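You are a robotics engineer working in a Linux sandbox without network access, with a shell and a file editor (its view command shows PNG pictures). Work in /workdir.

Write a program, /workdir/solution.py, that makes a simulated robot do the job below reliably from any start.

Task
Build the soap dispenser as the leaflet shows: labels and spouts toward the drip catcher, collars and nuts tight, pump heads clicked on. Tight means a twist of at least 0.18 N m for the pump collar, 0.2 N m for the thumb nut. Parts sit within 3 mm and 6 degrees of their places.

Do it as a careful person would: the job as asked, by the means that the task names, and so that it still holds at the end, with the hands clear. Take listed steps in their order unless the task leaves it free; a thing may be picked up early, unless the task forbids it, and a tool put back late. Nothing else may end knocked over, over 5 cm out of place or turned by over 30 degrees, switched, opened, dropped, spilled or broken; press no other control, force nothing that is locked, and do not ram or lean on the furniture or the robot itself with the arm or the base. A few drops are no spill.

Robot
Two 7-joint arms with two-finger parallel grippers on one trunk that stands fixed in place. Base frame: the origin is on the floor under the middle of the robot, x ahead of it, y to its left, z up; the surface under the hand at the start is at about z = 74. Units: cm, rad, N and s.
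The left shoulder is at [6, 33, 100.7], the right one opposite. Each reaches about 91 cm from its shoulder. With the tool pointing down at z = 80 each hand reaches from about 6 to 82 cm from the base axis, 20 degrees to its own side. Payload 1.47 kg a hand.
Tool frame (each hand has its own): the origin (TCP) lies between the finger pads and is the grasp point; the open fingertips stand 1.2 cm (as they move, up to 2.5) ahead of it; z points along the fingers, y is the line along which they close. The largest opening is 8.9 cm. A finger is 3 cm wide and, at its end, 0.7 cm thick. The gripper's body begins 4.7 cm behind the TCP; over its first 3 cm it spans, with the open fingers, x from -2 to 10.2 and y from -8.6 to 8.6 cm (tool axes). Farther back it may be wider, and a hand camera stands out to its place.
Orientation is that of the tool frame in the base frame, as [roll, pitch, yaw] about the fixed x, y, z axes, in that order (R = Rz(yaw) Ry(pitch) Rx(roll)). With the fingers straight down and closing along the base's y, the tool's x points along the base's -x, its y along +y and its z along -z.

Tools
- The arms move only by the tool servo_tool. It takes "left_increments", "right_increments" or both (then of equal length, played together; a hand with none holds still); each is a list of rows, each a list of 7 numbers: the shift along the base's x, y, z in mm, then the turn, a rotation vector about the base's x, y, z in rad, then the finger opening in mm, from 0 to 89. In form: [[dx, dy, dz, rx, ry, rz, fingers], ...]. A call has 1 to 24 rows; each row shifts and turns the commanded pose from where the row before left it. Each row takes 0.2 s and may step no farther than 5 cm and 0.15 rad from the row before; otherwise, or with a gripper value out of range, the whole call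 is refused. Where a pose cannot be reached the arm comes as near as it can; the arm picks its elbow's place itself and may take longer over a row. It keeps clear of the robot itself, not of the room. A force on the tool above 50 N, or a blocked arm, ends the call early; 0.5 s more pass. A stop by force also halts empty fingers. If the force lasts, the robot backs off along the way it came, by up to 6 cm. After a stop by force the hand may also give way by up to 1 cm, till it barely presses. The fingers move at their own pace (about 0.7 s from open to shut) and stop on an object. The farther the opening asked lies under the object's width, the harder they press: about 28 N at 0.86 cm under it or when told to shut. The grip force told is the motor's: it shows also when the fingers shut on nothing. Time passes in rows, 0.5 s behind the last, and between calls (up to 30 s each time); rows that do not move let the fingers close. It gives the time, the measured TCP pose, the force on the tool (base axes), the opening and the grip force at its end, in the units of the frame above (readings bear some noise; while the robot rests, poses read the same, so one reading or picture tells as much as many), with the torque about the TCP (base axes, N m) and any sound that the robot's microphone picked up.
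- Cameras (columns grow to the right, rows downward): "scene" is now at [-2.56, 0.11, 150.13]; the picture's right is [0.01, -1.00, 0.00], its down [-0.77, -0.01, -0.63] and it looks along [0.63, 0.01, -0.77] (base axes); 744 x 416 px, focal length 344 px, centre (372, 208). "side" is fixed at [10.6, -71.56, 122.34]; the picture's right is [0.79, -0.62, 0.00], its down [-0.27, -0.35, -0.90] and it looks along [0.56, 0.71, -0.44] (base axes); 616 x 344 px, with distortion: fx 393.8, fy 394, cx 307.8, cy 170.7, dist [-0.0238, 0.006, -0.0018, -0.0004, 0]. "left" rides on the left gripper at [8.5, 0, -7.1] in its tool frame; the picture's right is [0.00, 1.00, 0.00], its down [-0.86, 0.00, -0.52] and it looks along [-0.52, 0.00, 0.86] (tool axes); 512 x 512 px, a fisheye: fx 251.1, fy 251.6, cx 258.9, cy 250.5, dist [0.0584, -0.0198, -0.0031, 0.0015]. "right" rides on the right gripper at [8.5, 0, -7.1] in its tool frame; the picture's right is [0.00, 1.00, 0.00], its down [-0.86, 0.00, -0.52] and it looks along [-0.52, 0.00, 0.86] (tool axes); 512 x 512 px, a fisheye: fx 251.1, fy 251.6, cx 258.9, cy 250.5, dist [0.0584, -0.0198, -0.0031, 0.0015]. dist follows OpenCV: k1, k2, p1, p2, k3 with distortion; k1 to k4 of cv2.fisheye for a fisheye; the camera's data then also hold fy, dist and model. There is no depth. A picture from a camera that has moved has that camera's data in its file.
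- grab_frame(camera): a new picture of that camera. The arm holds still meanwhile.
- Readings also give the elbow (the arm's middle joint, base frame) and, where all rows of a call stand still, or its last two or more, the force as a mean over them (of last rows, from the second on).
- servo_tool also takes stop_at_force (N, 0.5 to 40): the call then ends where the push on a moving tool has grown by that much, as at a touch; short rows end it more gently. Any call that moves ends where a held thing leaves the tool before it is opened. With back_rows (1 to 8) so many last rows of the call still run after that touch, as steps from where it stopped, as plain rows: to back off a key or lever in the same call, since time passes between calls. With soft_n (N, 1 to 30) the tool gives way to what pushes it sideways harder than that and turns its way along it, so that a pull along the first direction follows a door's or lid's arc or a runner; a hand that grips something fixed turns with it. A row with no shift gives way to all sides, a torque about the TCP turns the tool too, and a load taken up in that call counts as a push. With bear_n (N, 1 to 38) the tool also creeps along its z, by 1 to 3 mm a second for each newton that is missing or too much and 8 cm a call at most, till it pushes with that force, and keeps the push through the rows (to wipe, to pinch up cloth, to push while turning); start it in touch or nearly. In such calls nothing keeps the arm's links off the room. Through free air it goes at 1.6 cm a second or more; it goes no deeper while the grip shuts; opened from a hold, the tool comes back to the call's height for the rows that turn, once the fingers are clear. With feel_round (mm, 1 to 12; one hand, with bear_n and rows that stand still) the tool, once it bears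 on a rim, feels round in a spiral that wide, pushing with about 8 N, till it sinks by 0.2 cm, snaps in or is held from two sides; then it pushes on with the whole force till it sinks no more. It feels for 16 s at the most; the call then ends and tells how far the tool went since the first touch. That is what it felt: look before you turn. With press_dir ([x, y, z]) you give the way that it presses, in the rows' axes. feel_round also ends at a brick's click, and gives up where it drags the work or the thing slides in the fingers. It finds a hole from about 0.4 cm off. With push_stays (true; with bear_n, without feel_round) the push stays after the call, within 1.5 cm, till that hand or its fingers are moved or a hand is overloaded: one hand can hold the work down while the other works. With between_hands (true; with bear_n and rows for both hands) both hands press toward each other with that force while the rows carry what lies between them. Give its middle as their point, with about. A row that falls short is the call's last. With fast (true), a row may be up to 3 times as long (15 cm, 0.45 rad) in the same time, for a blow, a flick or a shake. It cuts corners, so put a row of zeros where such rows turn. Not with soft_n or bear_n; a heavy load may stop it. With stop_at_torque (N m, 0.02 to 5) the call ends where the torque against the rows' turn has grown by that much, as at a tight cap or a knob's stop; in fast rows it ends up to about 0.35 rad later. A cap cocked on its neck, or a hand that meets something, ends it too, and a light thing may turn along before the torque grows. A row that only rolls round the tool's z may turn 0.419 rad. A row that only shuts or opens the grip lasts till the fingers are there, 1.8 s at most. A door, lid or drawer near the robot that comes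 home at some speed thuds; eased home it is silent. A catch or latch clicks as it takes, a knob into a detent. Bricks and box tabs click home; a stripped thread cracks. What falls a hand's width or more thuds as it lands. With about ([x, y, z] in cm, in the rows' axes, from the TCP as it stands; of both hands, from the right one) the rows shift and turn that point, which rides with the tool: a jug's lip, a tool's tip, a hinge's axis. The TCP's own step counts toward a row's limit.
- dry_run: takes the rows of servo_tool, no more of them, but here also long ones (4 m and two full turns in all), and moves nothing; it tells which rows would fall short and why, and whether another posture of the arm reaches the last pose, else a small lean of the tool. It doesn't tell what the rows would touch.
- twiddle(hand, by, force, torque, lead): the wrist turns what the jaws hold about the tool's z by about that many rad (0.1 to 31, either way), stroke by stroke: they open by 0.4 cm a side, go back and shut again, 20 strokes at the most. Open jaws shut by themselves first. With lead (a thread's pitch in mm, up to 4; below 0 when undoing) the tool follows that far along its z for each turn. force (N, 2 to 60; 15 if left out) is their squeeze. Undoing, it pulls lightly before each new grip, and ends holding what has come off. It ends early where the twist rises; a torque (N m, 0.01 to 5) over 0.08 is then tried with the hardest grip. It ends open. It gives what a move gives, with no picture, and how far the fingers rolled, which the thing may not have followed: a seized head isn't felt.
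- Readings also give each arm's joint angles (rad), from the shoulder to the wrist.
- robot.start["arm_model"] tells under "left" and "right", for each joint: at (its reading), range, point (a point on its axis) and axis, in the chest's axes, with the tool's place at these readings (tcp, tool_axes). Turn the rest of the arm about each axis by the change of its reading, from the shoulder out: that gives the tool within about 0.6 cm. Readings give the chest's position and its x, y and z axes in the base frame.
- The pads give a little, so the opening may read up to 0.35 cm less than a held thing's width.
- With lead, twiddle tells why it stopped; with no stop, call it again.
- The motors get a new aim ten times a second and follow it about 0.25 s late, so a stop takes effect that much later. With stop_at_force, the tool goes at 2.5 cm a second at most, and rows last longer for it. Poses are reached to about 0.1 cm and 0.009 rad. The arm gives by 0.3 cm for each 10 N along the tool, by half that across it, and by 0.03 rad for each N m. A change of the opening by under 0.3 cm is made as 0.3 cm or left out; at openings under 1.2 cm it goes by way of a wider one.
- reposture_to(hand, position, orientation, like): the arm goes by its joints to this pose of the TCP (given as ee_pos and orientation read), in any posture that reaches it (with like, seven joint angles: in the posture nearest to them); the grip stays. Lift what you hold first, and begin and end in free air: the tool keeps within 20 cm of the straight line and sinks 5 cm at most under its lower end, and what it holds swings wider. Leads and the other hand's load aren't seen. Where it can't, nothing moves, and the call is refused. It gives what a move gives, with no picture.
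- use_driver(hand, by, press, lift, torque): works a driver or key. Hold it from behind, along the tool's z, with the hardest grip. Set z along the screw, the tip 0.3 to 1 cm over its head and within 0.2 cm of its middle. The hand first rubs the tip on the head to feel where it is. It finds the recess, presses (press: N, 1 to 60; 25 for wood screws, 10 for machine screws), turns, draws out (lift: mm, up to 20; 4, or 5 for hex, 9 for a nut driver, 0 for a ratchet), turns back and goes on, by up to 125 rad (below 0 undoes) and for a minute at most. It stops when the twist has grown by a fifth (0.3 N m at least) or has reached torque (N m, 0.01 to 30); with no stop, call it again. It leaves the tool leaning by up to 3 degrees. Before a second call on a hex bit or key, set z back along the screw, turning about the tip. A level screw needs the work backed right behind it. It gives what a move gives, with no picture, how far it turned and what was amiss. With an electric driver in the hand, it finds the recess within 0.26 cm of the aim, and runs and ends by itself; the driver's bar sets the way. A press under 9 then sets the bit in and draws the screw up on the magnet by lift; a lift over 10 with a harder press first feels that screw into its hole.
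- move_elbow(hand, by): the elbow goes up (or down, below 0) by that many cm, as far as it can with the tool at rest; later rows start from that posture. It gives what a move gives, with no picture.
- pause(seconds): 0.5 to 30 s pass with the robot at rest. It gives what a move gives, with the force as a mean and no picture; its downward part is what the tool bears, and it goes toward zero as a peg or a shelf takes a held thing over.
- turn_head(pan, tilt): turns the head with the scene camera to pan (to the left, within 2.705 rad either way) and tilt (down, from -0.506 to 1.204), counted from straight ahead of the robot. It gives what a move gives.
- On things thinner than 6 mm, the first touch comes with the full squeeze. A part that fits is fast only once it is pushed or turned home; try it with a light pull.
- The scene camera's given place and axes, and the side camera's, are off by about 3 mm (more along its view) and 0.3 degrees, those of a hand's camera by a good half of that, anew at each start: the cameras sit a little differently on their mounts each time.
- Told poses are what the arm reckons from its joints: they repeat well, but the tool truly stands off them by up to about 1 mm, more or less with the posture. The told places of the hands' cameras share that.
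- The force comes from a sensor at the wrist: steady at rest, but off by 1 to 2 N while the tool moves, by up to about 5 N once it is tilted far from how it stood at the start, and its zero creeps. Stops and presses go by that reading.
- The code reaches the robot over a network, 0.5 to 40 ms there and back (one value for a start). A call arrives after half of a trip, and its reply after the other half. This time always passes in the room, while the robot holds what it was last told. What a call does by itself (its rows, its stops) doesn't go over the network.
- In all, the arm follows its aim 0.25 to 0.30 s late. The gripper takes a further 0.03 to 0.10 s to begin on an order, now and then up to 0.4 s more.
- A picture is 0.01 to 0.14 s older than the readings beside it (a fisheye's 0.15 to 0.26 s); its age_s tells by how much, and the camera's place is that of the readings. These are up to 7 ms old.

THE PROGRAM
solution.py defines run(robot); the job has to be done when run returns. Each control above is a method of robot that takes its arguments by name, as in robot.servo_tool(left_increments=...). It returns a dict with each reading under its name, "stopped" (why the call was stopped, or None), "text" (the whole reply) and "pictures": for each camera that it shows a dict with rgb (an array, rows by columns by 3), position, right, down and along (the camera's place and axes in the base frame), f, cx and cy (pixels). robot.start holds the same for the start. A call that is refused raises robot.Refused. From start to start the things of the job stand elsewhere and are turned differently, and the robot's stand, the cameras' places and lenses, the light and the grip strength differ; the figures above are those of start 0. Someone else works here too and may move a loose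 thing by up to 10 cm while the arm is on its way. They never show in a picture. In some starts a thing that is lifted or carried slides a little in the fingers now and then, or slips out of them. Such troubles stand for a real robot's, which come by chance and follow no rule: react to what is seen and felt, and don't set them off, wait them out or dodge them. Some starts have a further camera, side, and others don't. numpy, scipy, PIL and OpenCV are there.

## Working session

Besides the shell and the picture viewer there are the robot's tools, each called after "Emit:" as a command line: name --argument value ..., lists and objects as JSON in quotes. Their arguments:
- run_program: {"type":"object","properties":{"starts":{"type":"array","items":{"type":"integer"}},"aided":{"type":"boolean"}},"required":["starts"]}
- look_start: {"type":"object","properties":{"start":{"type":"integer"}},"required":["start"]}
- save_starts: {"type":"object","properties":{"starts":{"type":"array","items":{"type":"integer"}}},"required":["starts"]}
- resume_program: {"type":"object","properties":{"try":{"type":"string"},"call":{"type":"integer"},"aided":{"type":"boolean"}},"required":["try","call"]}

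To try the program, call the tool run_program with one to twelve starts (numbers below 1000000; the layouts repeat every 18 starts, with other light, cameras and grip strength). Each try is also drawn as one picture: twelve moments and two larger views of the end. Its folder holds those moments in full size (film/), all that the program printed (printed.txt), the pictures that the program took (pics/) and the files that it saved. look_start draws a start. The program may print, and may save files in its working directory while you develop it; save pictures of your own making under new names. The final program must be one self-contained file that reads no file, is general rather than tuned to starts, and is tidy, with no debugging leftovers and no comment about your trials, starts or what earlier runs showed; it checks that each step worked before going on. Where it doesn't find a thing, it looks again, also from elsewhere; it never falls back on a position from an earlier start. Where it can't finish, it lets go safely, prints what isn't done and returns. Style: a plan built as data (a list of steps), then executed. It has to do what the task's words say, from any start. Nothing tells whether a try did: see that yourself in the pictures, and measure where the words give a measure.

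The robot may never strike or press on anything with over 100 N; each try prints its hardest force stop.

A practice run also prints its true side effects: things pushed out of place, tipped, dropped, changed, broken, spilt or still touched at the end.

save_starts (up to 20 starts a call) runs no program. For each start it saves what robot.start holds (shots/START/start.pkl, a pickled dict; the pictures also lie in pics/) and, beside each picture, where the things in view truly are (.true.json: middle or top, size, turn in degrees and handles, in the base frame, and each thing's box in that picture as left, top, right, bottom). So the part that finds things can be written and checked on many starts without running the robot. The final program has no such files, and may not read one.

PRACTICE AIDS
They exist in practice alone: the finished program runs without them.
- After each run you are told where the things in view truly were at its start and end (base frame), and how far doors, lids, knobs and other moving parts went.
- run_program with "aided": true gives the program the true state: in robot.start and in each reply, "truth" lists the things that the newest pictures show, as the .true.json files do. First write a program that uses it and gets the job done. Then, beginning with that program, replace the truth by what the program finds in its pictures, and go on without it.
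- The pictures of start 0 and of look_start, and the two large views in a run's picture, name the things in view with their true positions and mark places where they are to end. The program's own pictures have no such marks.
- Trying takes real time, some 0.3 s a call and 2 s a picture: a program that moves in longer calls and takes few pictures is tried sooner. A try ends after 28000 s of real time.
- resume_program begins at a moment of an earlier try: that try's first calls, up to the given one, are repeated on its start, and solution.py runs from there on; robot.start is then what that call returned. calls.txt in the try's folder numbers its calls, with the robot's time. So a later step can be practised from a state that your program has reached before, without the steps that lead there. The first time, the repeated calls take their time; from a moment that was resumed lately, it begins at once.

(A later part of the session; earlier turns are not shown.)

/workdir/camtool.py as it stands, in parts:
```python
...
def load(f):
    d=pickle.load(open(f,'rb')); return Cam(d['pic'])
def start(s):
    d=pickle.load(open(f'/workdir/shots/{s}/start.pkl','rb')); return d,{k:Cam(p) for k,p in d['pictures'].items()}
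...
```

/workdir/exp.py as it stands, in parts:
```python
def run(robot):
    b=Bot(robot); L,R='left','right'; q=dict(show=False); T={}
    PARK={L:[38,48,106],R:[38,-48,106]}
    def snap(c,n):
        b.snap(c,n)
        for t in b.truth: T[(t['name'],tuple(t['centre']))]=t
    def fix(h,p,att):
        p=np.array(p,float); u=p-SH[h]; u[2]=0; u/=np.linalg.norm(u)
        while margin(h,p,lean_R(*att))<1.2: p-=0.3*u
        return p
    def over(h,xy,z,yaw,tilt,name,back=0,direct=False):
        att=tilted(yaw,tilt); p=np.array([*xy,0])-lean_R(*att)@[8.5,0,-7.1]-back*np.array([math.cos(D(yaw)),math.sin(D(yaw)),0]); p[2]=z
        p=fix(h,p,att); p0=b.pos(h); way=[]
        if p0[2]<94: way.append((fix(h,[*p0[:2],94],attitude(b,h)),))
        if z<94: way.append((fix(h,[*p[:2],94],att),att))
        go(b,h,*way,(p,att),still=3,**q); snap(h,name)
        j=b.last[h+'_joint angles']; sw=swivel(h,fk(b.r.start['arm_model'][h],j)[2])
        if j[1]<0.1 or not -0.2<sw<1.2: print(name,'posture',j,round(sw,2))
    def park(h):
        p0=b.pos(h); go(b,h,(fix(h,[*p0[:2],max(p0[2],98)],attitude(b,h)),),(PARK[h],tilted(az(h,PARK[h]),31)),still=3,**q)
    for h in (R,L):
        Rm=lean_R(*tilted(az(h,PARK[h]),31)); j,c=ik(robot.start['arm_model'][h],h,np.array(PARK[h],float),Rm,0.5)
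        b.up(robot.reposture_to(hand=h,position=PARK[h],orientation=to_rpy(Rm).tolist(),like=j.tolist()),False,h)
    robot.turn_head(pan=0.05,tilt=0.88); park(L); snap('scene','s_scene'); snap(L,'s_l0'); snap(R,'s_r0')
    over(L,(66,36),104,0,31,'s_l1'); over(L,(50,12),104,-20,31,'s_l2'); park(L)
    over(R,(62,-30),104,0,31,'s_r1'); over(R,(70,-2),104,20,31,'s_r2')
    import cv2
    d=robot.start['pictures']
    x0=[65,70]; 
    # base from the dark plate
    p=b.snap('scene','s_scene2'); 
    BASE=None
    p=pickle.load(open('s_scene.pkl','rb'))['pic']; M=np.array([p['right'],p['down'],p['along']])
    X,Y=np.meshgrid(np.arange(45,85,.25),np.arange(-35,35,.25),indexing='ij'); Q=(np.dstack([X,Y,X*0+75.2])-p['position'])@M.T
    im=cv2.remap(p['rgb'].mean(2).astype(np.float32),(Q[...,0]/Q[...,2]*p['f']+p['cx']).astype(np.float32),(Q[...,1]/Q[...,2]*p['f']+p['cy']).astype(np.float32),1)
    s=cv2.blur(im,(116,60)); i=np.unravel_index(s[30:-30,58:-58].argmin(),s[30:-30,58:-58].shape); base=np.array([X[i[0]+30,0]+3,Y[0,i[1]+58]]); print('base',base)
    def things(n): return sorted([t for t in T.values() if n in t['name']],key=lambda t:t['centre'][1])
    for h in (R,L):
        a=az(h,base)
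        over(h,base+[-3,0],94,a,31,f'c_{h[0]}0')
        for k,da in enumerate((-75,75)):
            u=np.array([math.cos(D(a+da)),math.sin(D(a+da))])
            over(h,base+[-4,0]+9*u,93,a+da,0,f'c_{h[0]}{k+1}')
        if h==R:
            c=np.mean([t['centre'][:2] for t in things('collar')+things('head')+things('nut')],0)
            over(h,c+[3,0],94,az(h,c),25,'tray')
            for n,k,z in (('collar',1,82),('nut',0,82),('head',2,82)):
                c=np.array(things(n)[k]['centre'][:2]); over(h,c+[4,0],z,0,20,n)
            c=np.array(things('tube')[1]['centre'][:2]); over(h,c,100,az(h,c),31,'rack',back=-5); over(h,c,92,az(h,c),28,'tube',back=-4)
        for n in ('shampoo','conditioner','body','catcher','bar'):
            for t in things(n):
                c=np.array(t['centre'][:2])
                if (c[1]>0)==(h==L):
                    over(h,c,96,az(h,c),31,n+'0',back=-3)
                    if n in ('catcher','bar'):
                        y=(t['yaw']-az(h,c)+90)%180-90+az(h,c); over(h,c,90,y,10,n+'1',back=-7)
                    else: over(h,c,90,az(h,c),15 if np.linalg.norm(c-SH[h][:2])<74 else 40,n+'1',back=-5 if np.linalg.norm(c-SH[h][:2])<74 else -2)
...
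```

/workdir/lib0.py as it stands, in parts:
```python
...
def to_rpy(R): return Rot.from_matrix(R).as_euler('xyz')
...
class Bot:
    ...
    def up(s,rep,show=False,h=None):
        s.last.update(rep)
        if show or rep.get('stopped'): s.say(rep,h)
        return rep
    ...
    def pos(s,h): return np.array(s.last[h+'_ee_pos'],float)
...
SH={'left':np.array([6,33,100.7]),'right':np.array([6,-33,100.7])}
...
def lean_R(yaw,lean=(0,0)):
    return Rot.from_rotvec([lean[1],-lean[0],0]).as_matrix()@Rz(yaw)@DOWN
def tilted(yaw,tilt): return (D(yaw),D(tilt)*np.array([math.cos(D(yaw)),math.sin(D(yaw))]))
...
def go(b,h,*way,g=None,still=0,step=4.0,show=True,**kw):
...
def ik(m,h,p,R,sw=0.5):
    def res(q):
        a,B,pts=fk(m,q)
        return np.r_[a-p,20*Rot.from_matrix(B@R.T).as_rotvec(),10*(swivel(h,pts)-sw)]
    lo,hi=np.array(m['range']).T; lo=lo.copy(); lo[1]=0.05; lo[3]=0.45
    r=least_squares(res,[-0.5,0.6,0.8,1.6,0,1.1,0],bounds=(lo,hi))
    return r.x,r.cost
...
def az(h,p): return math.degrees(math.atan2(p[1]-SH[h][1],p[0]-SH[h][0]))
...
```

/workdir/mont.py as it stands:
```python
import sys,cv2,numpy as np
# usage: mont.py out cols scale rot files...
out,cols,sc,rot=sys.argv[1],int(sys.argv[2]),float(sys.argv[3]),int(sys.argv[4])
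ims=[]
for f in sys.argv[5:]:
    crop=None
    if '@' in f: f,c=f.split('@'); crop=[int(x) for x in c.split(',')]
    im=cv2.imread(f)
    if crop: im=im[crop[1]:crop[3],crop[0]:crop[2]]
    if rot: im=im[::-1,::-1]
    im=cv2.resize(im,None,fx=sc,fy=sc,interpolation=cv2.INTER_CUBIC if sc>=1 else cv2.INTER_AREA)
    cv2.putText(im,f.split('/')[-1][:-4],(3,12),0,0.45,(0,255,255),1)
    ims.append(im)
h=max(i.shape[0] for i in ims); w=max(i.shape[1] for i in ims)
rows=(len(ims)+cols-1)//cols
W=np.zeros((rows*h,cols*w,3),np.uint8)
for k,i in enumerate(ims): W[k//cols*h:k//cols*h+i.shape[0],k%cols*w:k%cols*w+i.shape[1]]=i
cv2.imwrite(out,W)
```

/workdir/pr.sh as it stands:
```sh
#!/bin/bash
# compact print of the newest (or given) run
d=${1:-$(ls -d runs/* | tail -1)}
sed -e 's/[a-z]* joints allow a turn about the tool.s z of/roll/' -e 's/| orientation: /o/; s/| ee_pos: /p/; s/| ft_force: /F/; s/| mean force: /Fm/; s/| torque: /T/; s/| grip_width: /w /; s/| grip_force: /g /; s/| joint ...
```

View /workdir/v/a.png

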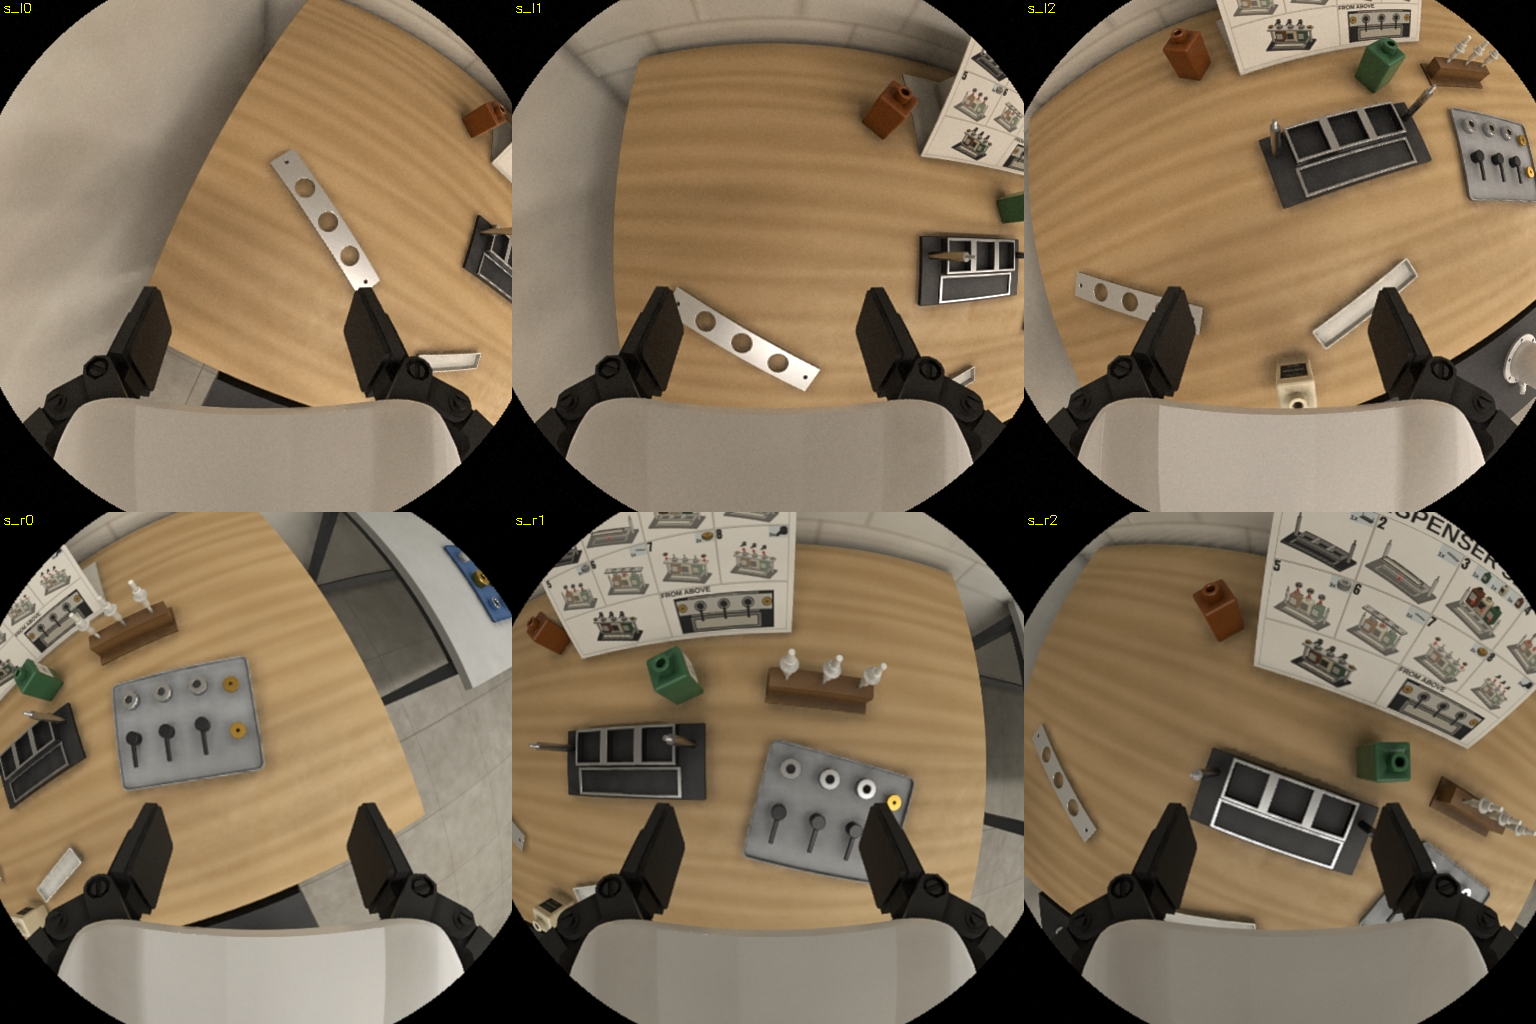

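View /workdir/runs/011_start4/film.png

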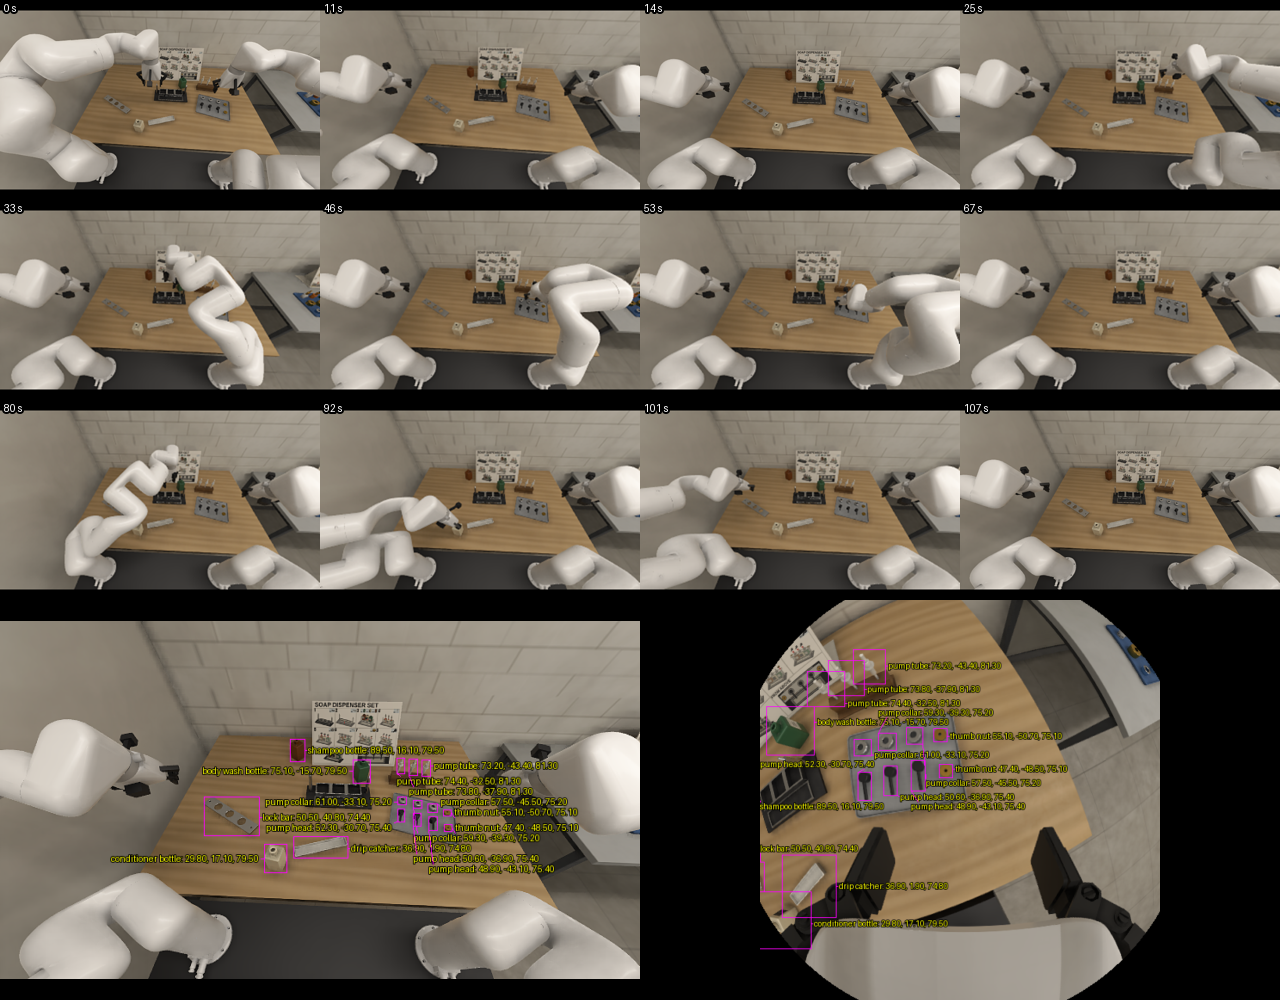

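```bash
cd /workdir; python3 - <<'EOF'
from camtool import *
import glob,os
for f in sorted(glob.glob('runs/011_start4/*.pkl'),key=os.path.getmtime):
    if 'truth' in f: continue
    D=pickle.load(open(f,'rb')); s=D['state']
    h='left' if abs(D['pic']['position'][1]-s['left_ee_pos'][1])<12 else 'right'
    print(f[16:-4],h[0],s[h+'_ee_pos'],s[h+'_elbow'],s[h+'_joint angles'],s['stopped'],[k for k in s if 'reach' in k])
EOF
./pr.sh runs/002_start0 | cut -c1-330 | head -20
```

```text
s_scene r [37.99, -47.99, 106.0] [-14.9, -43.89, 118.89] [-2.78, 1.061, 2.58, 2.615, -0.78, 1.065, 0.609] None []
s_l0 l [38.0, 47.99, 106.0] [-14.8, 44.61, 118.61] [-2.752, 1.072, 2.569, 2.609, -0.803, 1.084, 0.632] None []
s_r0 r [37.99, -47.99, 106.0] [-14.9, -43.89, 118.89] [-2.78, 1.061, 2.58, 2.615, -0.78, 1.065, 0.609] None []
s_l1 l [62.39, 36.01, 104.05] [9.4, 42.8, 128.58] [-1.752, 0.354, 1.792, 2.091, -0.562, 0.637, 0.33] None []
s_l2 l [46.57, 13.29, 103.89] [4.82, 46.2, 127.4] [-1.913, 0.588, 2.471, 2.443, -0.707, 0.73, 0.63] None []
s_r1 r [58.35, -29.98, 104.1] [6.51, -41.3, 129.3] [-2.056, 0.349, 2.196, 2.227, -0.583, 0.641, 0.49] None []
s_r2 r [66.64, -3.23, 103.99] [15.39, -20.3, 125.93] [-1.957, -0.426, 2.29, 1.644, 0.41, 0.684, -0.133] None []
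s_scene2 r [66.64, -3.23, 103.99] [15.39, -20.3, 125.93] [-1.957, -0.426, 2.29, 1.644, 0.41, 0.684, -0.133] None []
c_r0 r [59.23, -5.9, 93.99] [12.72, -23.8, 128.2] [-1.857, -0.248, 2.328, 2.131, 0.436, 0.321, -0.293] None []
c_r1 r [61.82, -4.57, 93.0] [20.39, -15.2, 119.69] [-2.07, -0.761, 2.222, 1.34, 0.602, 1.321, 1.005] None []
c_r2 r [61.45, -3.81, 92.94] [21.8, -19.0, 121.7] [-2.293, -0.628, 2.623, 1.354, 0.311, 1.239, -1.445] None []
tray r [52.31, -40.26, 94.06] [3.99, -40.7, 129.42] [-2.381, 0.337, 2.213, 2.489, -0.574, 0.478, 0.428] None []
collar r [57.73, -39.24, 81.96] [19.1, -25.91, 126.51] [-2.381, -0.391, 2.302, 2.281, 0.913, 0.361, -0.82] None []
nut r [53.57, -50.71, 82.0] [13.2, -45.11, 126.99] [-1.328, 0.36, 0.888, 2.367, -0.449, 0.25, -0.093] None []
head r [50.76, -30.7, 82.01] [12.69, -30.41, 129.6] [-2.203, -0.087, 2.3, 2.609, 0.229, 0.134, -0.112] None []
rack r [75.22, -38.03, 100.09] [23.13, -26.11, 124.11] [-2.546, -0.536, 2.32, 1.609, 0.616, 0.663, -0.37] None []
tube r [73.58, -37.86, 91.92] [24.3, -25.2, 122.82] [-2.553, -0.595, 2.375, 1.733, 0.733, 0.545, -0.466] None []
body0 r [74.45, -15.83, 96.01] [21.89, -21.1, 122.8] [-2.328, -0.588, 2.445, 1.606, 0.642, 0.585, -0.393] None []
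body1 r [73.76, -16.05, 89.96] [25.89, -20.3, 118.89] [-2.435, -0.768, 2.477, 1.368, 0.565, 0.913, -0.305] None []
c_l0 l [59.43, -2.35, 93.98] [13.51, 19.41, 126.09] [-1.838, -0.405, 2.386, 1.939, 0.579, 0.407, -0.37] None []
c_l1 l [61.27, -4.83, 93.06] [24.01, 15.82, 117.01] [-2.279, -0.834, 2.642, 1.002, 0.368, 1.389, -1.424] None []
c_l2 l [61.86, -3.8, 92.89] [22.69, 13.11, 115.22] [-2.108, -0.948, 2.22, 1.005, 0.705, 1.466, 1.038] None []
shampoo0 l [85.93, 16.82, 96.08] [32.1, 23.0, 110.91] [-2.646, -1.091, 2.368, 0.763, 0.799, 0.935, -0.257] None []
shampoo1 l [89.58, 16.05, 89.98] [33.51, 22.98, 106.4] [-2.674, -1.244, 2.421, 0.723, 0.908, 0.661, -0.319] None []
conditioner0 l [29.29, 17.55, 95.88] [-8.52, 56.11, 112.59] [-2.206, 1.321, 2.737, 3.068, -0.606, 0.881, 0.403] None []
conditioner1 l [28.59, 17.86, 90.09] [-3.53, 52.99, 120.58] [-2.129, 0.991, 2.648, 2.993, -0.567, 0.876, 0.408] None []
catcher0 l [36.52, 2.38, 95.93] [6.01, 42.6, 128.89] [-1.857, 0.468, 2.599, 2.667, -0.572, 0.389, 0.421] None []
catcher1 l [36.92, 2.05, 90.06] [10.9, 35.39, 130.0] [-1.384, 0.209, 2.147, 2.416, -0.131, 0.693, -0.419] None []
bar0 l [49.78, 40.62, 96.03] [-1.09, 44.0, 127.51] [-2.459, 0.548, 2.262, 2.592, -0.892, 0.503, 0.648] None []
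bar1 l [50.49, 40.74, 89.99] [9.8, 35.31, 130.11] [-2.278, 0.075, 2.164, 2.323, -0.288, 0.771, 1.115] None []
[{'name': 'shampoo bottle','centre': [80.2,10.4,79.5],'size': [5.4,5.4,11.0],'yaw': 24.0,'tilt': 0,'foot_top_z': [74.0,85.0]},{'name': 'pump tube','centre': [76.1,-29.1,81.3],'size': [2.4,2.4,13.5],'yaw': 56.0,'tilt': 0,'foot_top_z': [74.6,88.1]},{'name': 'conditioner bottle','centre': [71.3,22.7,79.5],'size': [5.4,5.4,11.0],'ya
2.0
left_ee_pos: [39.96,35.01,105.99]
left_orientation: [-3.138,0.0,3.141]
left_ft_force: [-0.1,0.1,-0.3]
left_torque: [0.0,-0.03,0.0]
left_grip_width: 8.87
left_grip_force: 0.0
left_joint angles: [0.478,-0.527,-0.415,2.218,-0.204,1.415,-2.995]
left_elbow: [-2.4,39.81,128.4]
right_ee_pos: [39.65,-23.87,106.26]
right_orientation: [3.141,0.0,3.14]
right_ft_force: [0.2,0.1,0.4]
right_torque: [-0.01,0.02,0.0]
right_grip_width: 8.87
right_grip_force: 0.1
right_joint angles: [1.319,-0.686,-0.756,2.168,-0.449,1.517,-2.426]
right_elbow: [5.61,-48.99,125.81]
roll: [1.222,-6.283]
chest position: [0.01,-0.0,100.71]
```

```bash
cd /workdir; for r in 002 003 004 005 006; do echo == $r; grep -n -i -E "reach|short|block|stopped|limit|itself|clear" runs/${r}_start0/printed.txt | cut -c1-420 | head -8; done; ./pr.sh runs/003_start0 | cut -c1-200 | head -24
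```

```text
== 002
23:{'stopped': None, 'clock': 2.0, 'left_ee_pos': [39.96, 35.01, 105.99], 'left_orientation': [-3.138, 0.0, 3.141], 'left_ft_force': [-0.1, 0.1, -0.3], 'left_torque': [0.0, -0.03, 0.0], 'left_grip_width': 8.87, 'left_grip_force': 0.0, 'left_joint angles': [0.478, -0.527, -0.415, 2.218, -0.204, 1.415, -2.995], 'left_elbow': [-2.4, 39.81, 128.4], 'right_ee_pos': [39.65, -23.87, 106.26], 'right_orientation': [3.141, 0.0
25:['stopped', 'text', 'taken', 'truth', 'pictures']
190:right hand out of reach, approached as far as the arm can: row 2 (row 2: the arm is stretched; short by 1.6 cm and 0.087 rad)
== 003
30:clock: 70.2 | ee_pos: [62.89, 7.36, 90.33] | orientation: [3.138, 0.007, 2.201] | ft_force: [0.2, 0.3, 0.3] | torque: [-0.04, 0.02, 0.0] | grip_width: 8.87 | grip_force: 0.1 | joint angles: [2.819, -1.517, -1.241, 1.342, -1.599, 1.897, -3.06] | left hand out of reach, approached as far as the arm can: row 8 (row 8: joint 7 at its end (1 is at the shoulder); short by 0.8 cm and 0.14 rad) | left joints allow a turn 
31:clock: 71.0 | ee_pos: [62.91, 7.31, 90.34] | orientation: [3.136, 0.007, 2.201] | ft_force: [-0.1, 0.4, 0.5] | torque: [-0.06, -0.02, -0.01] | grip_width: 8.87 | grip_force: 0.0 | joint angles: [2.82, -1.515, -1.244, 1.339, -1.599, 1.895, -3.061] | left hand out of reach, approached as far as the arm can: row 1 (row 1: joint 7 at its end (1 is at the shoulder); short by 0.1 cm and 0.14 rad) | left joints allow a t
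32:clock: 71.8 | ee_pos: [62.89, 7.29, 90.36] | orientation: [3.136, 0.007, 2.201] | ft_force: [0.0, 0.2, 0.5] | torque: [-0.04, -0.01, -0.01] | grip_width: 8.87 | grip_force: 0.0 | joint angles: [2.82, -1.515, -1.243, 1.34, -1.599, 1.895, -3.061] | left hand out of reach, approached as far as the arm can: row 1 (row 1: joint 7 at its end (1 is at the shoulder); short by 0.3 cm and 0.14 rad) | left joints allow a tur
== 004
4:clock: 8.9 | ee_pos: [45.01, 6.53, 95.53] | orientation: [-3.138, 0.002, 1.726] | ft_force: [-0.3, 0.1, 0.7] | torque: [-0.01, -0.03, -0.01] | grip_width: 8.87 | grip_force: 0.0 | joint angles: [2.744, -1.73, -0.937, 1.923, -1.501, 2.217, -3.061] | left hand out of reach, approached as far as the arm can: row 12 (row 12: joint 7 at its end (1 is at the shoulder); short by 0.6 cm and 0.122 rad) | left joints allow a
6:clock: 9.7 | ee_pos: [45.0, 6.53, 95.54] | orientation: [-3.138, 0.016, 1.726] | ft_force: [0.2, -0.1, 0.3] | torque: [0.0, 0.03, -0.01] | grip_width: 8.87 | grip_force: 0.1 | joint angles: [2.803, -1.822, -0.855, 1.932, -1.576, 2.306, -3.06] | left hand out of reach, approached as far as the arm can: row 1 (row 1: joint 7 at its end (1 is at the shoulder); short by 0.3 cm and 0.105 rad) | left joints allow a turn 
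22:clock: 36.9 | ee_pos: [62.12, -0.04, 78.55] | orientation: [-3.141, 0.002, -1.566] | ft_force: [0.0, 0.6, 0.1] | torque: [-0.06, -0.07, -0.01] | grip_width: 0.31 | grip_force: 24.9 | joint angles: [3.025, -1.192, -2.019, 1.293, -1.063, 1.283, -0.552] | left joints allow a turn about the tool's z of: [2.443, -3.491] | stopped in row 1 (left hand): the force on the tool changed by as much as was asked; the commanded
== 005
9:clock: 19.4 | ee_pos: [62.05, -0.08, 78.46] | orientation: [3.138, -0.002, -1.571] | ft_force: [0.1, 0.3, 1.1] | torque: [0.06, -0.06, 0.0] | grip_width: 0.31 | grip_force: 24.8 | joint angles: [0.007, 1.021, 0.819, 1.319, -0.757, 1.122, -0.663] | stopped in row 1 (left hand): the force on the tool changed by as much as was asked; the commanded pose now lies on the row's line, as far along as the tool got sw 39
17:clock: 34.9 | ee_pos: [52.04, -12.01, 86.08] | orientation: [3.14, 0.001, -0.941] | ft_force: [0.3, 0.0, -1.7] | torque: [0.02, 0.01, 0.0] | grip_width: 2.45 | grip_force: 28.4 | joint angles: [0.257, 0.862, 0.801, 1.323, -0.621, 1.211, 0.155] | stopped in row 1 (left hand): the force on the tool changed by as much as was asked; the commanded pose now lies on the row's line, as far along as the tool got sw 34
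26:clock: 46.7 | ee_pos: [54.93, 20.05, 86.99] | orientation: [-3.14, -0.14, -0.52] | ft_force: [0.1, -0.5, -2.1] | torque: [0.06, 0.01, 0.01] | grip_width: 2.48 | grip_force: 28.4 | joint angles: [-0.682, 0.272, 0.955, 2.178, -0.293, 0.688, -0.065] | stopped in row 1 (left hand): the force on the tool changed by as much as was asked; the commanded pose now lies on the row's line, as far along as the tool got sw 13
31:clock: 55.3 | ee_pos: [55.55, 19.9, 88.24] | orientation: [3.138, -0.009, 1.398] | ft_force: [-2.4, -0.5, 8.7] | mean force: [-12.78, 4.16, 32.89] | torque: [-0.02, -0.01, 0.0] | grip_width: 0.0 | grip_force: 11.5 | joint angles: [-0.394, 0.3, 0.703, 1.998, -0.253, 0.923, 1.838] | stops so far: 1, the hardest at 50 N | stopped in row 1 (left hand): the force on the tool passed its limit at 50 N (the readings are f
33:clock: 56.3 | ee_pos: [55.53, 20.0, 90.12] | orientation: [3.14, -0.007, 1.257] | ft_force: [0.3, -0.1, 0.3] | torque: [0.0, 0.03, 0.0] | grip_width: 0.0 | grip_force: 0.2 | joint angles: [-0.417, 0.271, 0.726, 1.977, -0.225, 0.969, 1.676] | stops so far: 1, the hardest at 50 N | stopped in row 3 (left hand): the held thing left the tool; the commanded pose is now the measured one sw 11
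35:clock: 58.0 | ee_pos: [55.3, 20.02, 88.1] | orientation: [3.14, -0.007, 1.257] | ft_force: [0.3, -0.1, 0.6] | torque: [0.03, 0.01, 0.0] | grip_width: 0.0 | grip_force: 0.0 | joint angles: [-0.4, 0.293, 0.705, 2.011, -0.248, 0.918, 1.693] | stops so far: 1, the hardest at 50 N | stopped in row 2 (left hand): the force on the tool changed by as much as was asked; the commanded pose now lies on the row's line, as far
44:clock: 72.0 | ee_pos: [69.68, 0.03, 89.49] | orientation: [3.14, -0.351, -0.435] | ft_force: [0.0, -0.5, -1.8] | torque: [0.06, 0.01, 0.04] | grip_width: 4.09 | grip_force: 26.7 | joint angles: [0.014, 0.798, 0.672, 1.374, -0.654, 0.817, 0.393] | stops so far: 1, the hardest at 50 N | stopped in row 1 (left hand): the force on the tool changed by as much as was asked; the commanded pose now lies on the row's line,
53:clock: 83.9 | ee_pos: [54.27, 22.22, 87.29] | orientation: [-3.136, -0.606, -0.298] | ft_force: [-0.1, -0.4, -1.4] | torque: [0.05, 0.1, 0.05] | grip_width: 2.48 | grip_force: 28.3 | joint angles: [-0.51, 0.058, 0.846, 2.573, 0.677, -0.098, -0.67] | stops so far: 1, the hardest at 50 N | stopped in row 1 (left hand): the force on the tool changed by as much as was asked; the commanded pose now lies on the row's li
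== 006
6:19.5 l p 62.02,0,78.4 yaw -89.8 lean -0.3,0.1 F 0,-0.1,1 T 0.08,-0.08,0 w 0.31 g 24.9 stopped in row 1 (left hand): force
7:35.2 l p 52.02,-12.01,86.01 yaw -53.6 lean -0.2,-0 F 0,0,-1.5 T 0.04,-0.06,0 w 2.45 g 28.2 stopped in row 1 (left hand): force
9:47.9 l p 47.96,10.08,86.12 yaw -30.2 lean 6.9,-4.1 F 0.1,-0.3,-2.2 T 0.04,0.02,0.01 w 2.48 g 27.9 stopped in row 1 (left hand): force
11:64.2 l p 48.03,9.94,86.07 yaw -59.3 lean 0.2,0.4 F -0.1,0.2,-2.2 T -0.08,0,0.01 w 2.39 g 28.1 stopped in row 1 (left hand): force
13:76.3 l p 69.75,0.1,87.48 yaw -25.0 lean 18.1,-8.5 F 0.1,0.2,-1 T 0.03,0.01,0 w 2.45 g 27.7 stopped in row 1 (left hand): force
15:89.7 l p 47.27,10.17,86.46 yaw -16.9 lean 33.6,-10.2 F -0.2,-0.9,-1.8 T 0.1,0.07,0.1 w 2.48 g 28.1 stopped in row 1 (left hand): force
17:104.6 l p 70.06,6.98,87.24 yaw -54.1 lean 0.1,0.3 F 0.4,0.1,-1.9 T -0.08,0.01,0 w 2.48 g 27.5 stopped in row 1 (left hand): force
19:120.1 r p 69.81,-7.07,87.31 yaw 20.0 lean 13.7,5 F 0.4,-0.3,-1.3 T 0.03,0.01,0 w 2.48 g 28.0 stopped in row 1 (right hand): force
5.8 p[60.02,-0.03,95.95] o[3.141,0.002,3.14] F[-0.1,0.0,0.0] Fm[0.14,0.49,0.0] T[0.01,-0.01,0.0] w 8.87 g 0.0 q[1.093,0.756,-0.892,1.227,0.571,1.408,-2.883] | roll: [6.109,-0.175]
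7.0 p[60.02,-0.05,95.96] o[3.141,0.0,3.14] F[-0.1,-0.1,0.1] Fm[-0.1,0.06,0.08] T[0.01,-0.01,0.01] w 8.87 g 0.1 q[1.093,0.756,-0.892,1.227,0.571,1.408,-2.883] | roll: [6.109,-0.175]
8.2 p[60.02,-0.05,95.96] o[3.141,0.0,3.14] F[0.1,0.1,0.1] Fm[-0.11,0.05,0.06] T[-0.01,0.01,0.01] w 8.87 g 0.1 q[1.093,0.756,-0.892,1.227,0.571,1.408,-2.883] | roll: [6.109,-0.175]
9.3 p[60.02,-0.05,95.96] o[3.141,0.0,3.14] F[-0.2,0.0,0.1] Fm[-0.12,0.06,0.06] T[0.0,-0.02,0.01] w 8.87 g 0.1 q[1.093,0.756,-0.892,1.227,0.571,1.408,-2.883] | roll: [6.109,-0.175]
10.5 p[60.02,-0.05,95.95] o[3.141,0.0,3.14] F[0.2,0.1,0.1] Fm[-0.09,0.04,0.05] T[-0.02,0.04,0.0] w 8.87 g 0.0 q[1.093,0.756,-0.892,1.227,0.571,1.408,-2.883] | roll: [6.109,-0.175]
11.7 p[60.1,-0.06,95.99] o[3.141,0.0,3.14] F[-0.1,0.2,0.2] Fm[-0.12,0.11,0.15] T[-0.03,-0.02,0.0] w 8.87 g 0.1 q[1.089,0.759,-0.888,1.222,0.572,1.41,-2.883] | roll: [6.109,-0.175]
12.9 p[60.1,-0.06,95.99] o[3.141,0.0,3.14] F[-0.2,0.3,0.2] Fm[-0.12,0.13,0.16] T[-0.05,-0.03,0.0] w 8.87 g 0.0 q[1.089,0.759,-0.89,1.222,0.572,1.41,-2.883] | roll: [6.109,-0.175]
14.1 p[60.2,-0.05,95.97] o[3.141,0.0,3.14] F[-0.3,0.1,0.4] Fm[-0.17,0.17,0.2] T[-0.02,-0.05,0.0] w 8.87 g 0.1 q[1.084,0.763,-0.887,1.215,0.572,1.412,-2.883] | roll: [6.109,-0.175]
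15.2 p[60.1,-0.06,95.98] o[3.141,0.0,3.14] F[-0.1,0.3,0.0] Fm[-0.14,0.2,-0.01] T[-0.04,-0.02,0.0] w 8.87 g 0.0 q[1.089,0.759,-0.888,1.222,0.571,1.41,-2.883] | roll: [6.109,-0.175]
16.4 p[60.1,-0.05,95.98] o[3.141,0.0,3.14] F[0.1,0.2,0.2] Fm[-0.08,0.23,0.01] T[-0.03,0.01,0.0] w 8.87 g 0.1 q[1.089,0.759,-0.888,1.222,0.571,1.41,-2.883] | roll: [6.109,-0.175]
17.6 p[59.99,-0.07,95.97] o[3.141,0.0,3.14] F[-0.1,0.1,-0.2] Fm[-0.06,0.23,-0.1] T[-0.02,-0.02,0.0] w 8.87 g 0.1 q[1.093,0.756,-0.89,1.229,0.571,1.407,-2.883] | roll: [6.109,-0.175]
18.7 p[59.99,-0.06,95.97] o[3.141,0.0,3.14] F[0.1,0.2,-0.1] Fm[-0.04,0.22,-0.07] T[-0.03,0.01,-0.01] w 8.87 g 0.0 q[1.093,0.756,-0.89,1.229,0.571,1.407,-2.883] | roll: [6.109,-0.175]
20.3 p[60.01,-0.02,89.04] o[3.141,0.002,3.14] F[-0.1,0.1,0.2] Fm[0.25,0.15,-0.16] T[-0.01,-0.01,0.0] w 8.87 g 0.0 q[1.124,0.812,-0.873,1.36,0.625,1.253,-2.923] | roll: [6.109,-0.175]
22.1 p[61.94,-8.01,89.98] o[3.138,0.17,3.141] F[0.2,0.2,0.1] Fm[0.24,0.02,0.09] T[-0.03,0.02,-0.01] w 8.87 g 0.1 q[1.134,0.592,-0.848,1.695,0.469,0.916,-2.997] | roll: [6.283,-0.175]
24.9 p[62.03,-4.92,92.01] o[-3.137,0.005,2.102] F[0.1,0.3,0.1] Fm[0.0,0.25,-0.03] T[-0.04,0.02,-0.01] w 8.87 g 0.1 q[1.068,0.789,-0.93,1.335,0.621,1.325,-1.967] | roll: [5.236,-1.222]
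26.9 p[64.01,-5.02,90.01] o[3.138,0.0,1.569] F[-0.1,-0.1,0.1] Fm[-0.03,0.18,0.04] T[0.01,-0.01,0.0] w 8.87 g 0.0 q[1.038,0.895,-0.981,1.264,0.728,1.34,-1.48] | roll: [4.712,-1.745]
29.8 p[62.0,-2.02,90.03] o[-3.138,-0.354,0.52] F[0.3,0.2,0.7] Fm[0.32,0.26,0.56] T[-0.04,0.06,-0.01] w 8.87 g 0.0 q[1.438,0.81,-1.185,1.745,1.044,0.874,-0.634] | roll: [3.665,-3.665]
31.8 p[62.01,0.06,89.97] o[-3.14,-0.523,0.004] F[0.8,-0.1,0.0] Fm[0.79,-0.05,0.2] T[0.02,0.1,0.01] w 8.87 g 0.0 q[1.637,1.035,-1.328,1.784,1.073,0.733,-0.003] | roll: [3.142,-4.014]
33.4 p[66.0,-0.0,87.98] o[-3.14,-0.525,-0.005] F[0.8,0.0,0.0] Fm[1.16,0.19,0.11] T[0.0,0.1,0.0] w 8.87 g 0.1 q[1.48,1.087,-1.246,1.641,1.086,0.726,0.003] | roll: [3.142,-4.189]
35.2 p[65.99,-8.02,90.06] o[-3.141,-0.171,0.001] F[0.4,0.0,0.1] Fm[0.0,-0.06,0.16] T[0.01,0.07,0.0] w 8.87 g 0.0 q[1.21,0.97,-1.227,1.461,0.932,1.183,-0.075] | roll: [3.142,-3.316]
38.0 p[65.99,-10.03,88.98] o[3.14,-0.005,-1.049] F[0.0,0.2,0.3] Fm[-0.09,0.05,0.15] T[-0.02,0.0,0.0] w 8.87 g 0.1 q[1.059,1.089,-1.281,1.258,1.018,1.471,0.948] | roll: [2.094,-4.189]
40.0 p[64.01,-8.03,89.94] o[-3.14,0.002,-1.569] F[0.0,0.1,0.0] Fm[-0.16,0.13,0.09] T[-0.01,0.01,0.0] w 8.87 g 0.0 q[1.152,1.093,-1.354,1.316,1.056,1.501,1.475] | roll: [1.571,-4.887]
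45.0 p[52.02,-28.02,79.95] o[3.138,-0.347,0.005] F[0.5,0.0,0.2] Fm[1.07,-0.03,0.03] T[0.0,0.08,0.01] w 8.87 g 0.0 q[1.447,0.557,-1.206,2.44,1.272,0.403,-0.796] | roll: [3.84,-4.189]
46.8 p[56.07,-34.01,80.05] o[3.136,-0.002,0.0] F[0.0,0.1,0.2] Fm[0.04,0.12,-0.01] T[-0.02,0.0,0.0] w 8.87 g 0.2 q[1.038,0.759,-1.162,2.054,0.883,0.949,-0.611] | roll: [3.84,-2.793]
```

```bash
cd /workdir; python3 mont.py v/a.png 4 0.75 0 runs/011_start4/{c_r0,c_r1,c_l2,tray,collar,head,rack,tube,shampoo1,body1,catcher1,conditioner0}.png
```

```text
(no output)
```

View /workdir/v/a.png

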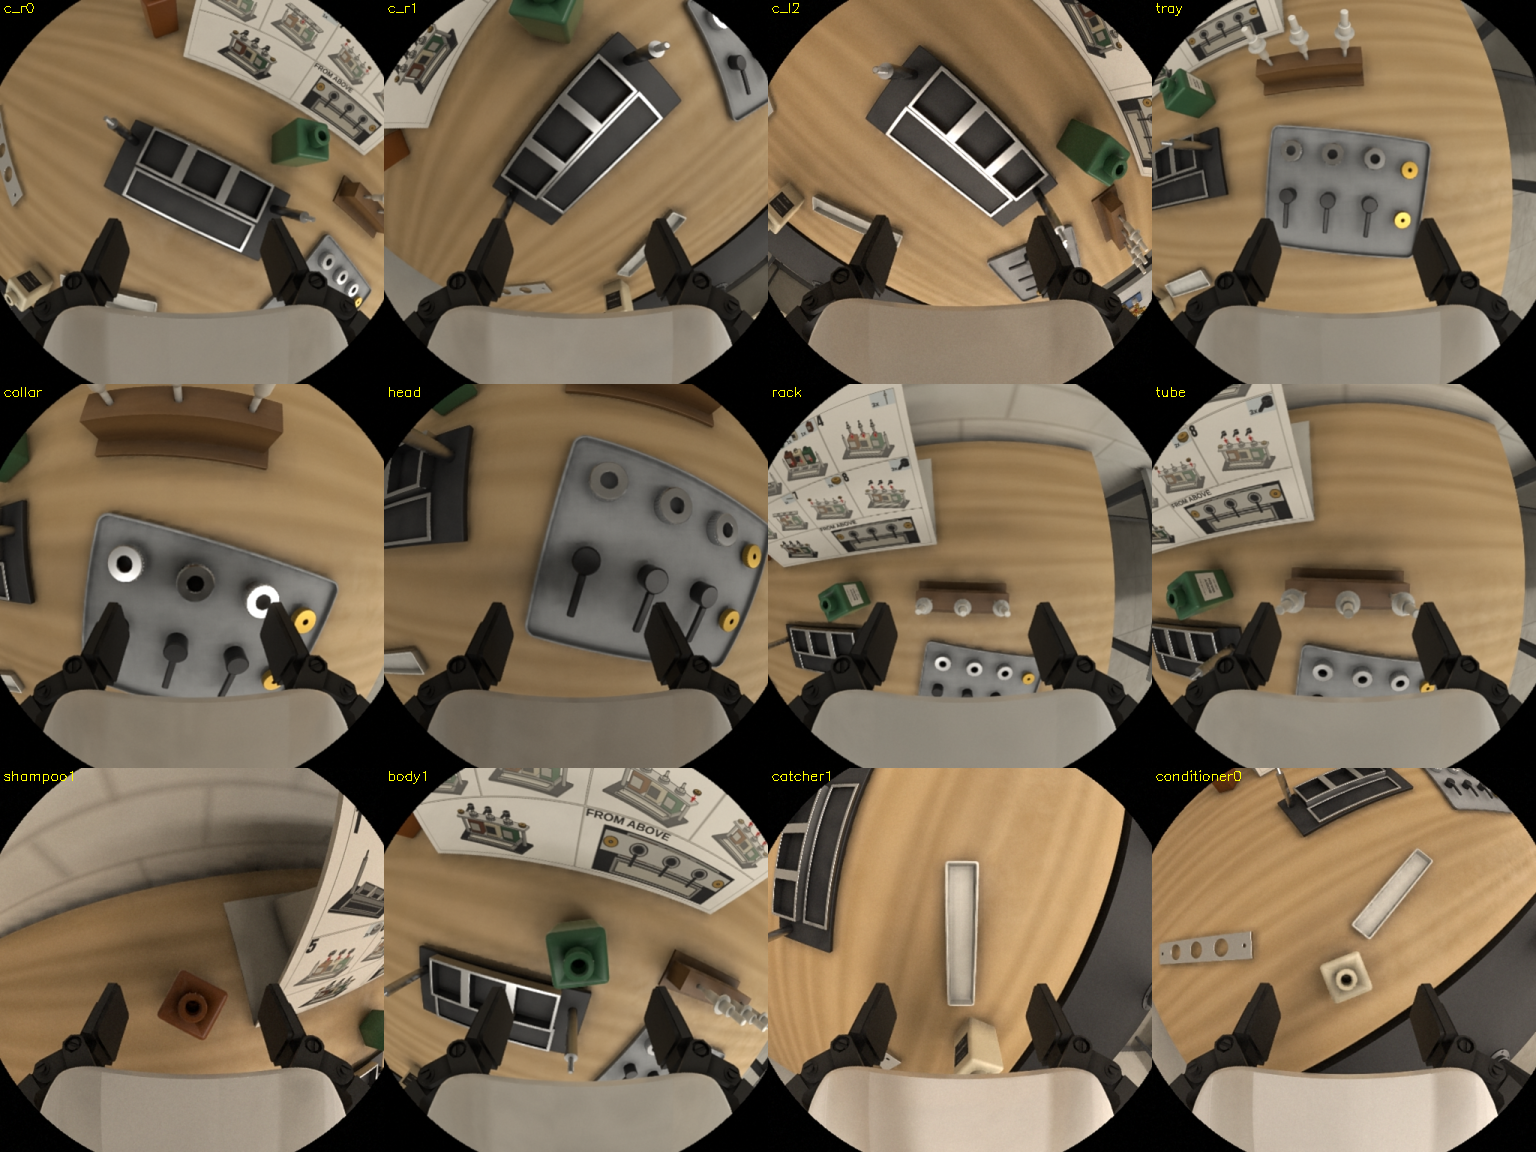

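```bash
cd /workdir; python3 - <<'EOF'
s=open('exp.py').read()
s=s.replace("""        Rm=lean_R(*tilted(az(h,PARK[h]),31)); j,c=ik(robot.start['arm_model'][h],h,np.array(PARK[h],float),Rm,0.5)
        b.up(robot.reposture_to(hand=h,position=PARK[h],orientation=to_rpy(Rm).tolist(),like=j.tolist()),False,h)
""","""        go(b,h,([45,SH[h][1]*1.1,106],),**q); park(h)
""")
s=s.replace("PARK={L:[38,48,106],R:[38,-48,106]}","PARK={L:[40,46,106],R:[40,-46,106]}; log=open('log.txt','w')")
s=s.replace("if j[1]<0.1 or not -0.2<sw<1.2: print(name,'posture',j,round(sw,2))","print(name,b.last['clock'],j,round(sw,2),np.linalg.norm(b.pos(h)-p).round(2),file=log,flush=True)")
s=s.replace("tilted(az(h,PARK[h]),31)),still=3,**q)","tilted(0,20)),still=3,**q)")
s=s.replace("over(L,(66,36),104,0,31,'s_l1'); over(L,(50,12),104,-20,31,'s_l2')","over(L,(68,32),104,0,25,'s_l1'); over(L,(42,12),104,-20,25,'s_l2')")
s=s.replace("over(R,(62,-30),104,0,31,'s_r1'); over(R,(70,-2),104,20,31,'s_r2')","over(R,(60,-28),104,0,25,'s_r1'); over(R,(68,-2),104,20,25,'s_r2')")
s=s.replace("    p=b.snap('scene','s_scene2'); \n","").replace("; print('base',base)","")
s=s.replace("'rack',back=-5)","'rack',back=7)")
open('exp.py','w').write(s)
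EOF
cat lib0.py exp.py > solution.py; cp exp.py collect.py
```

```text
(no output)
```

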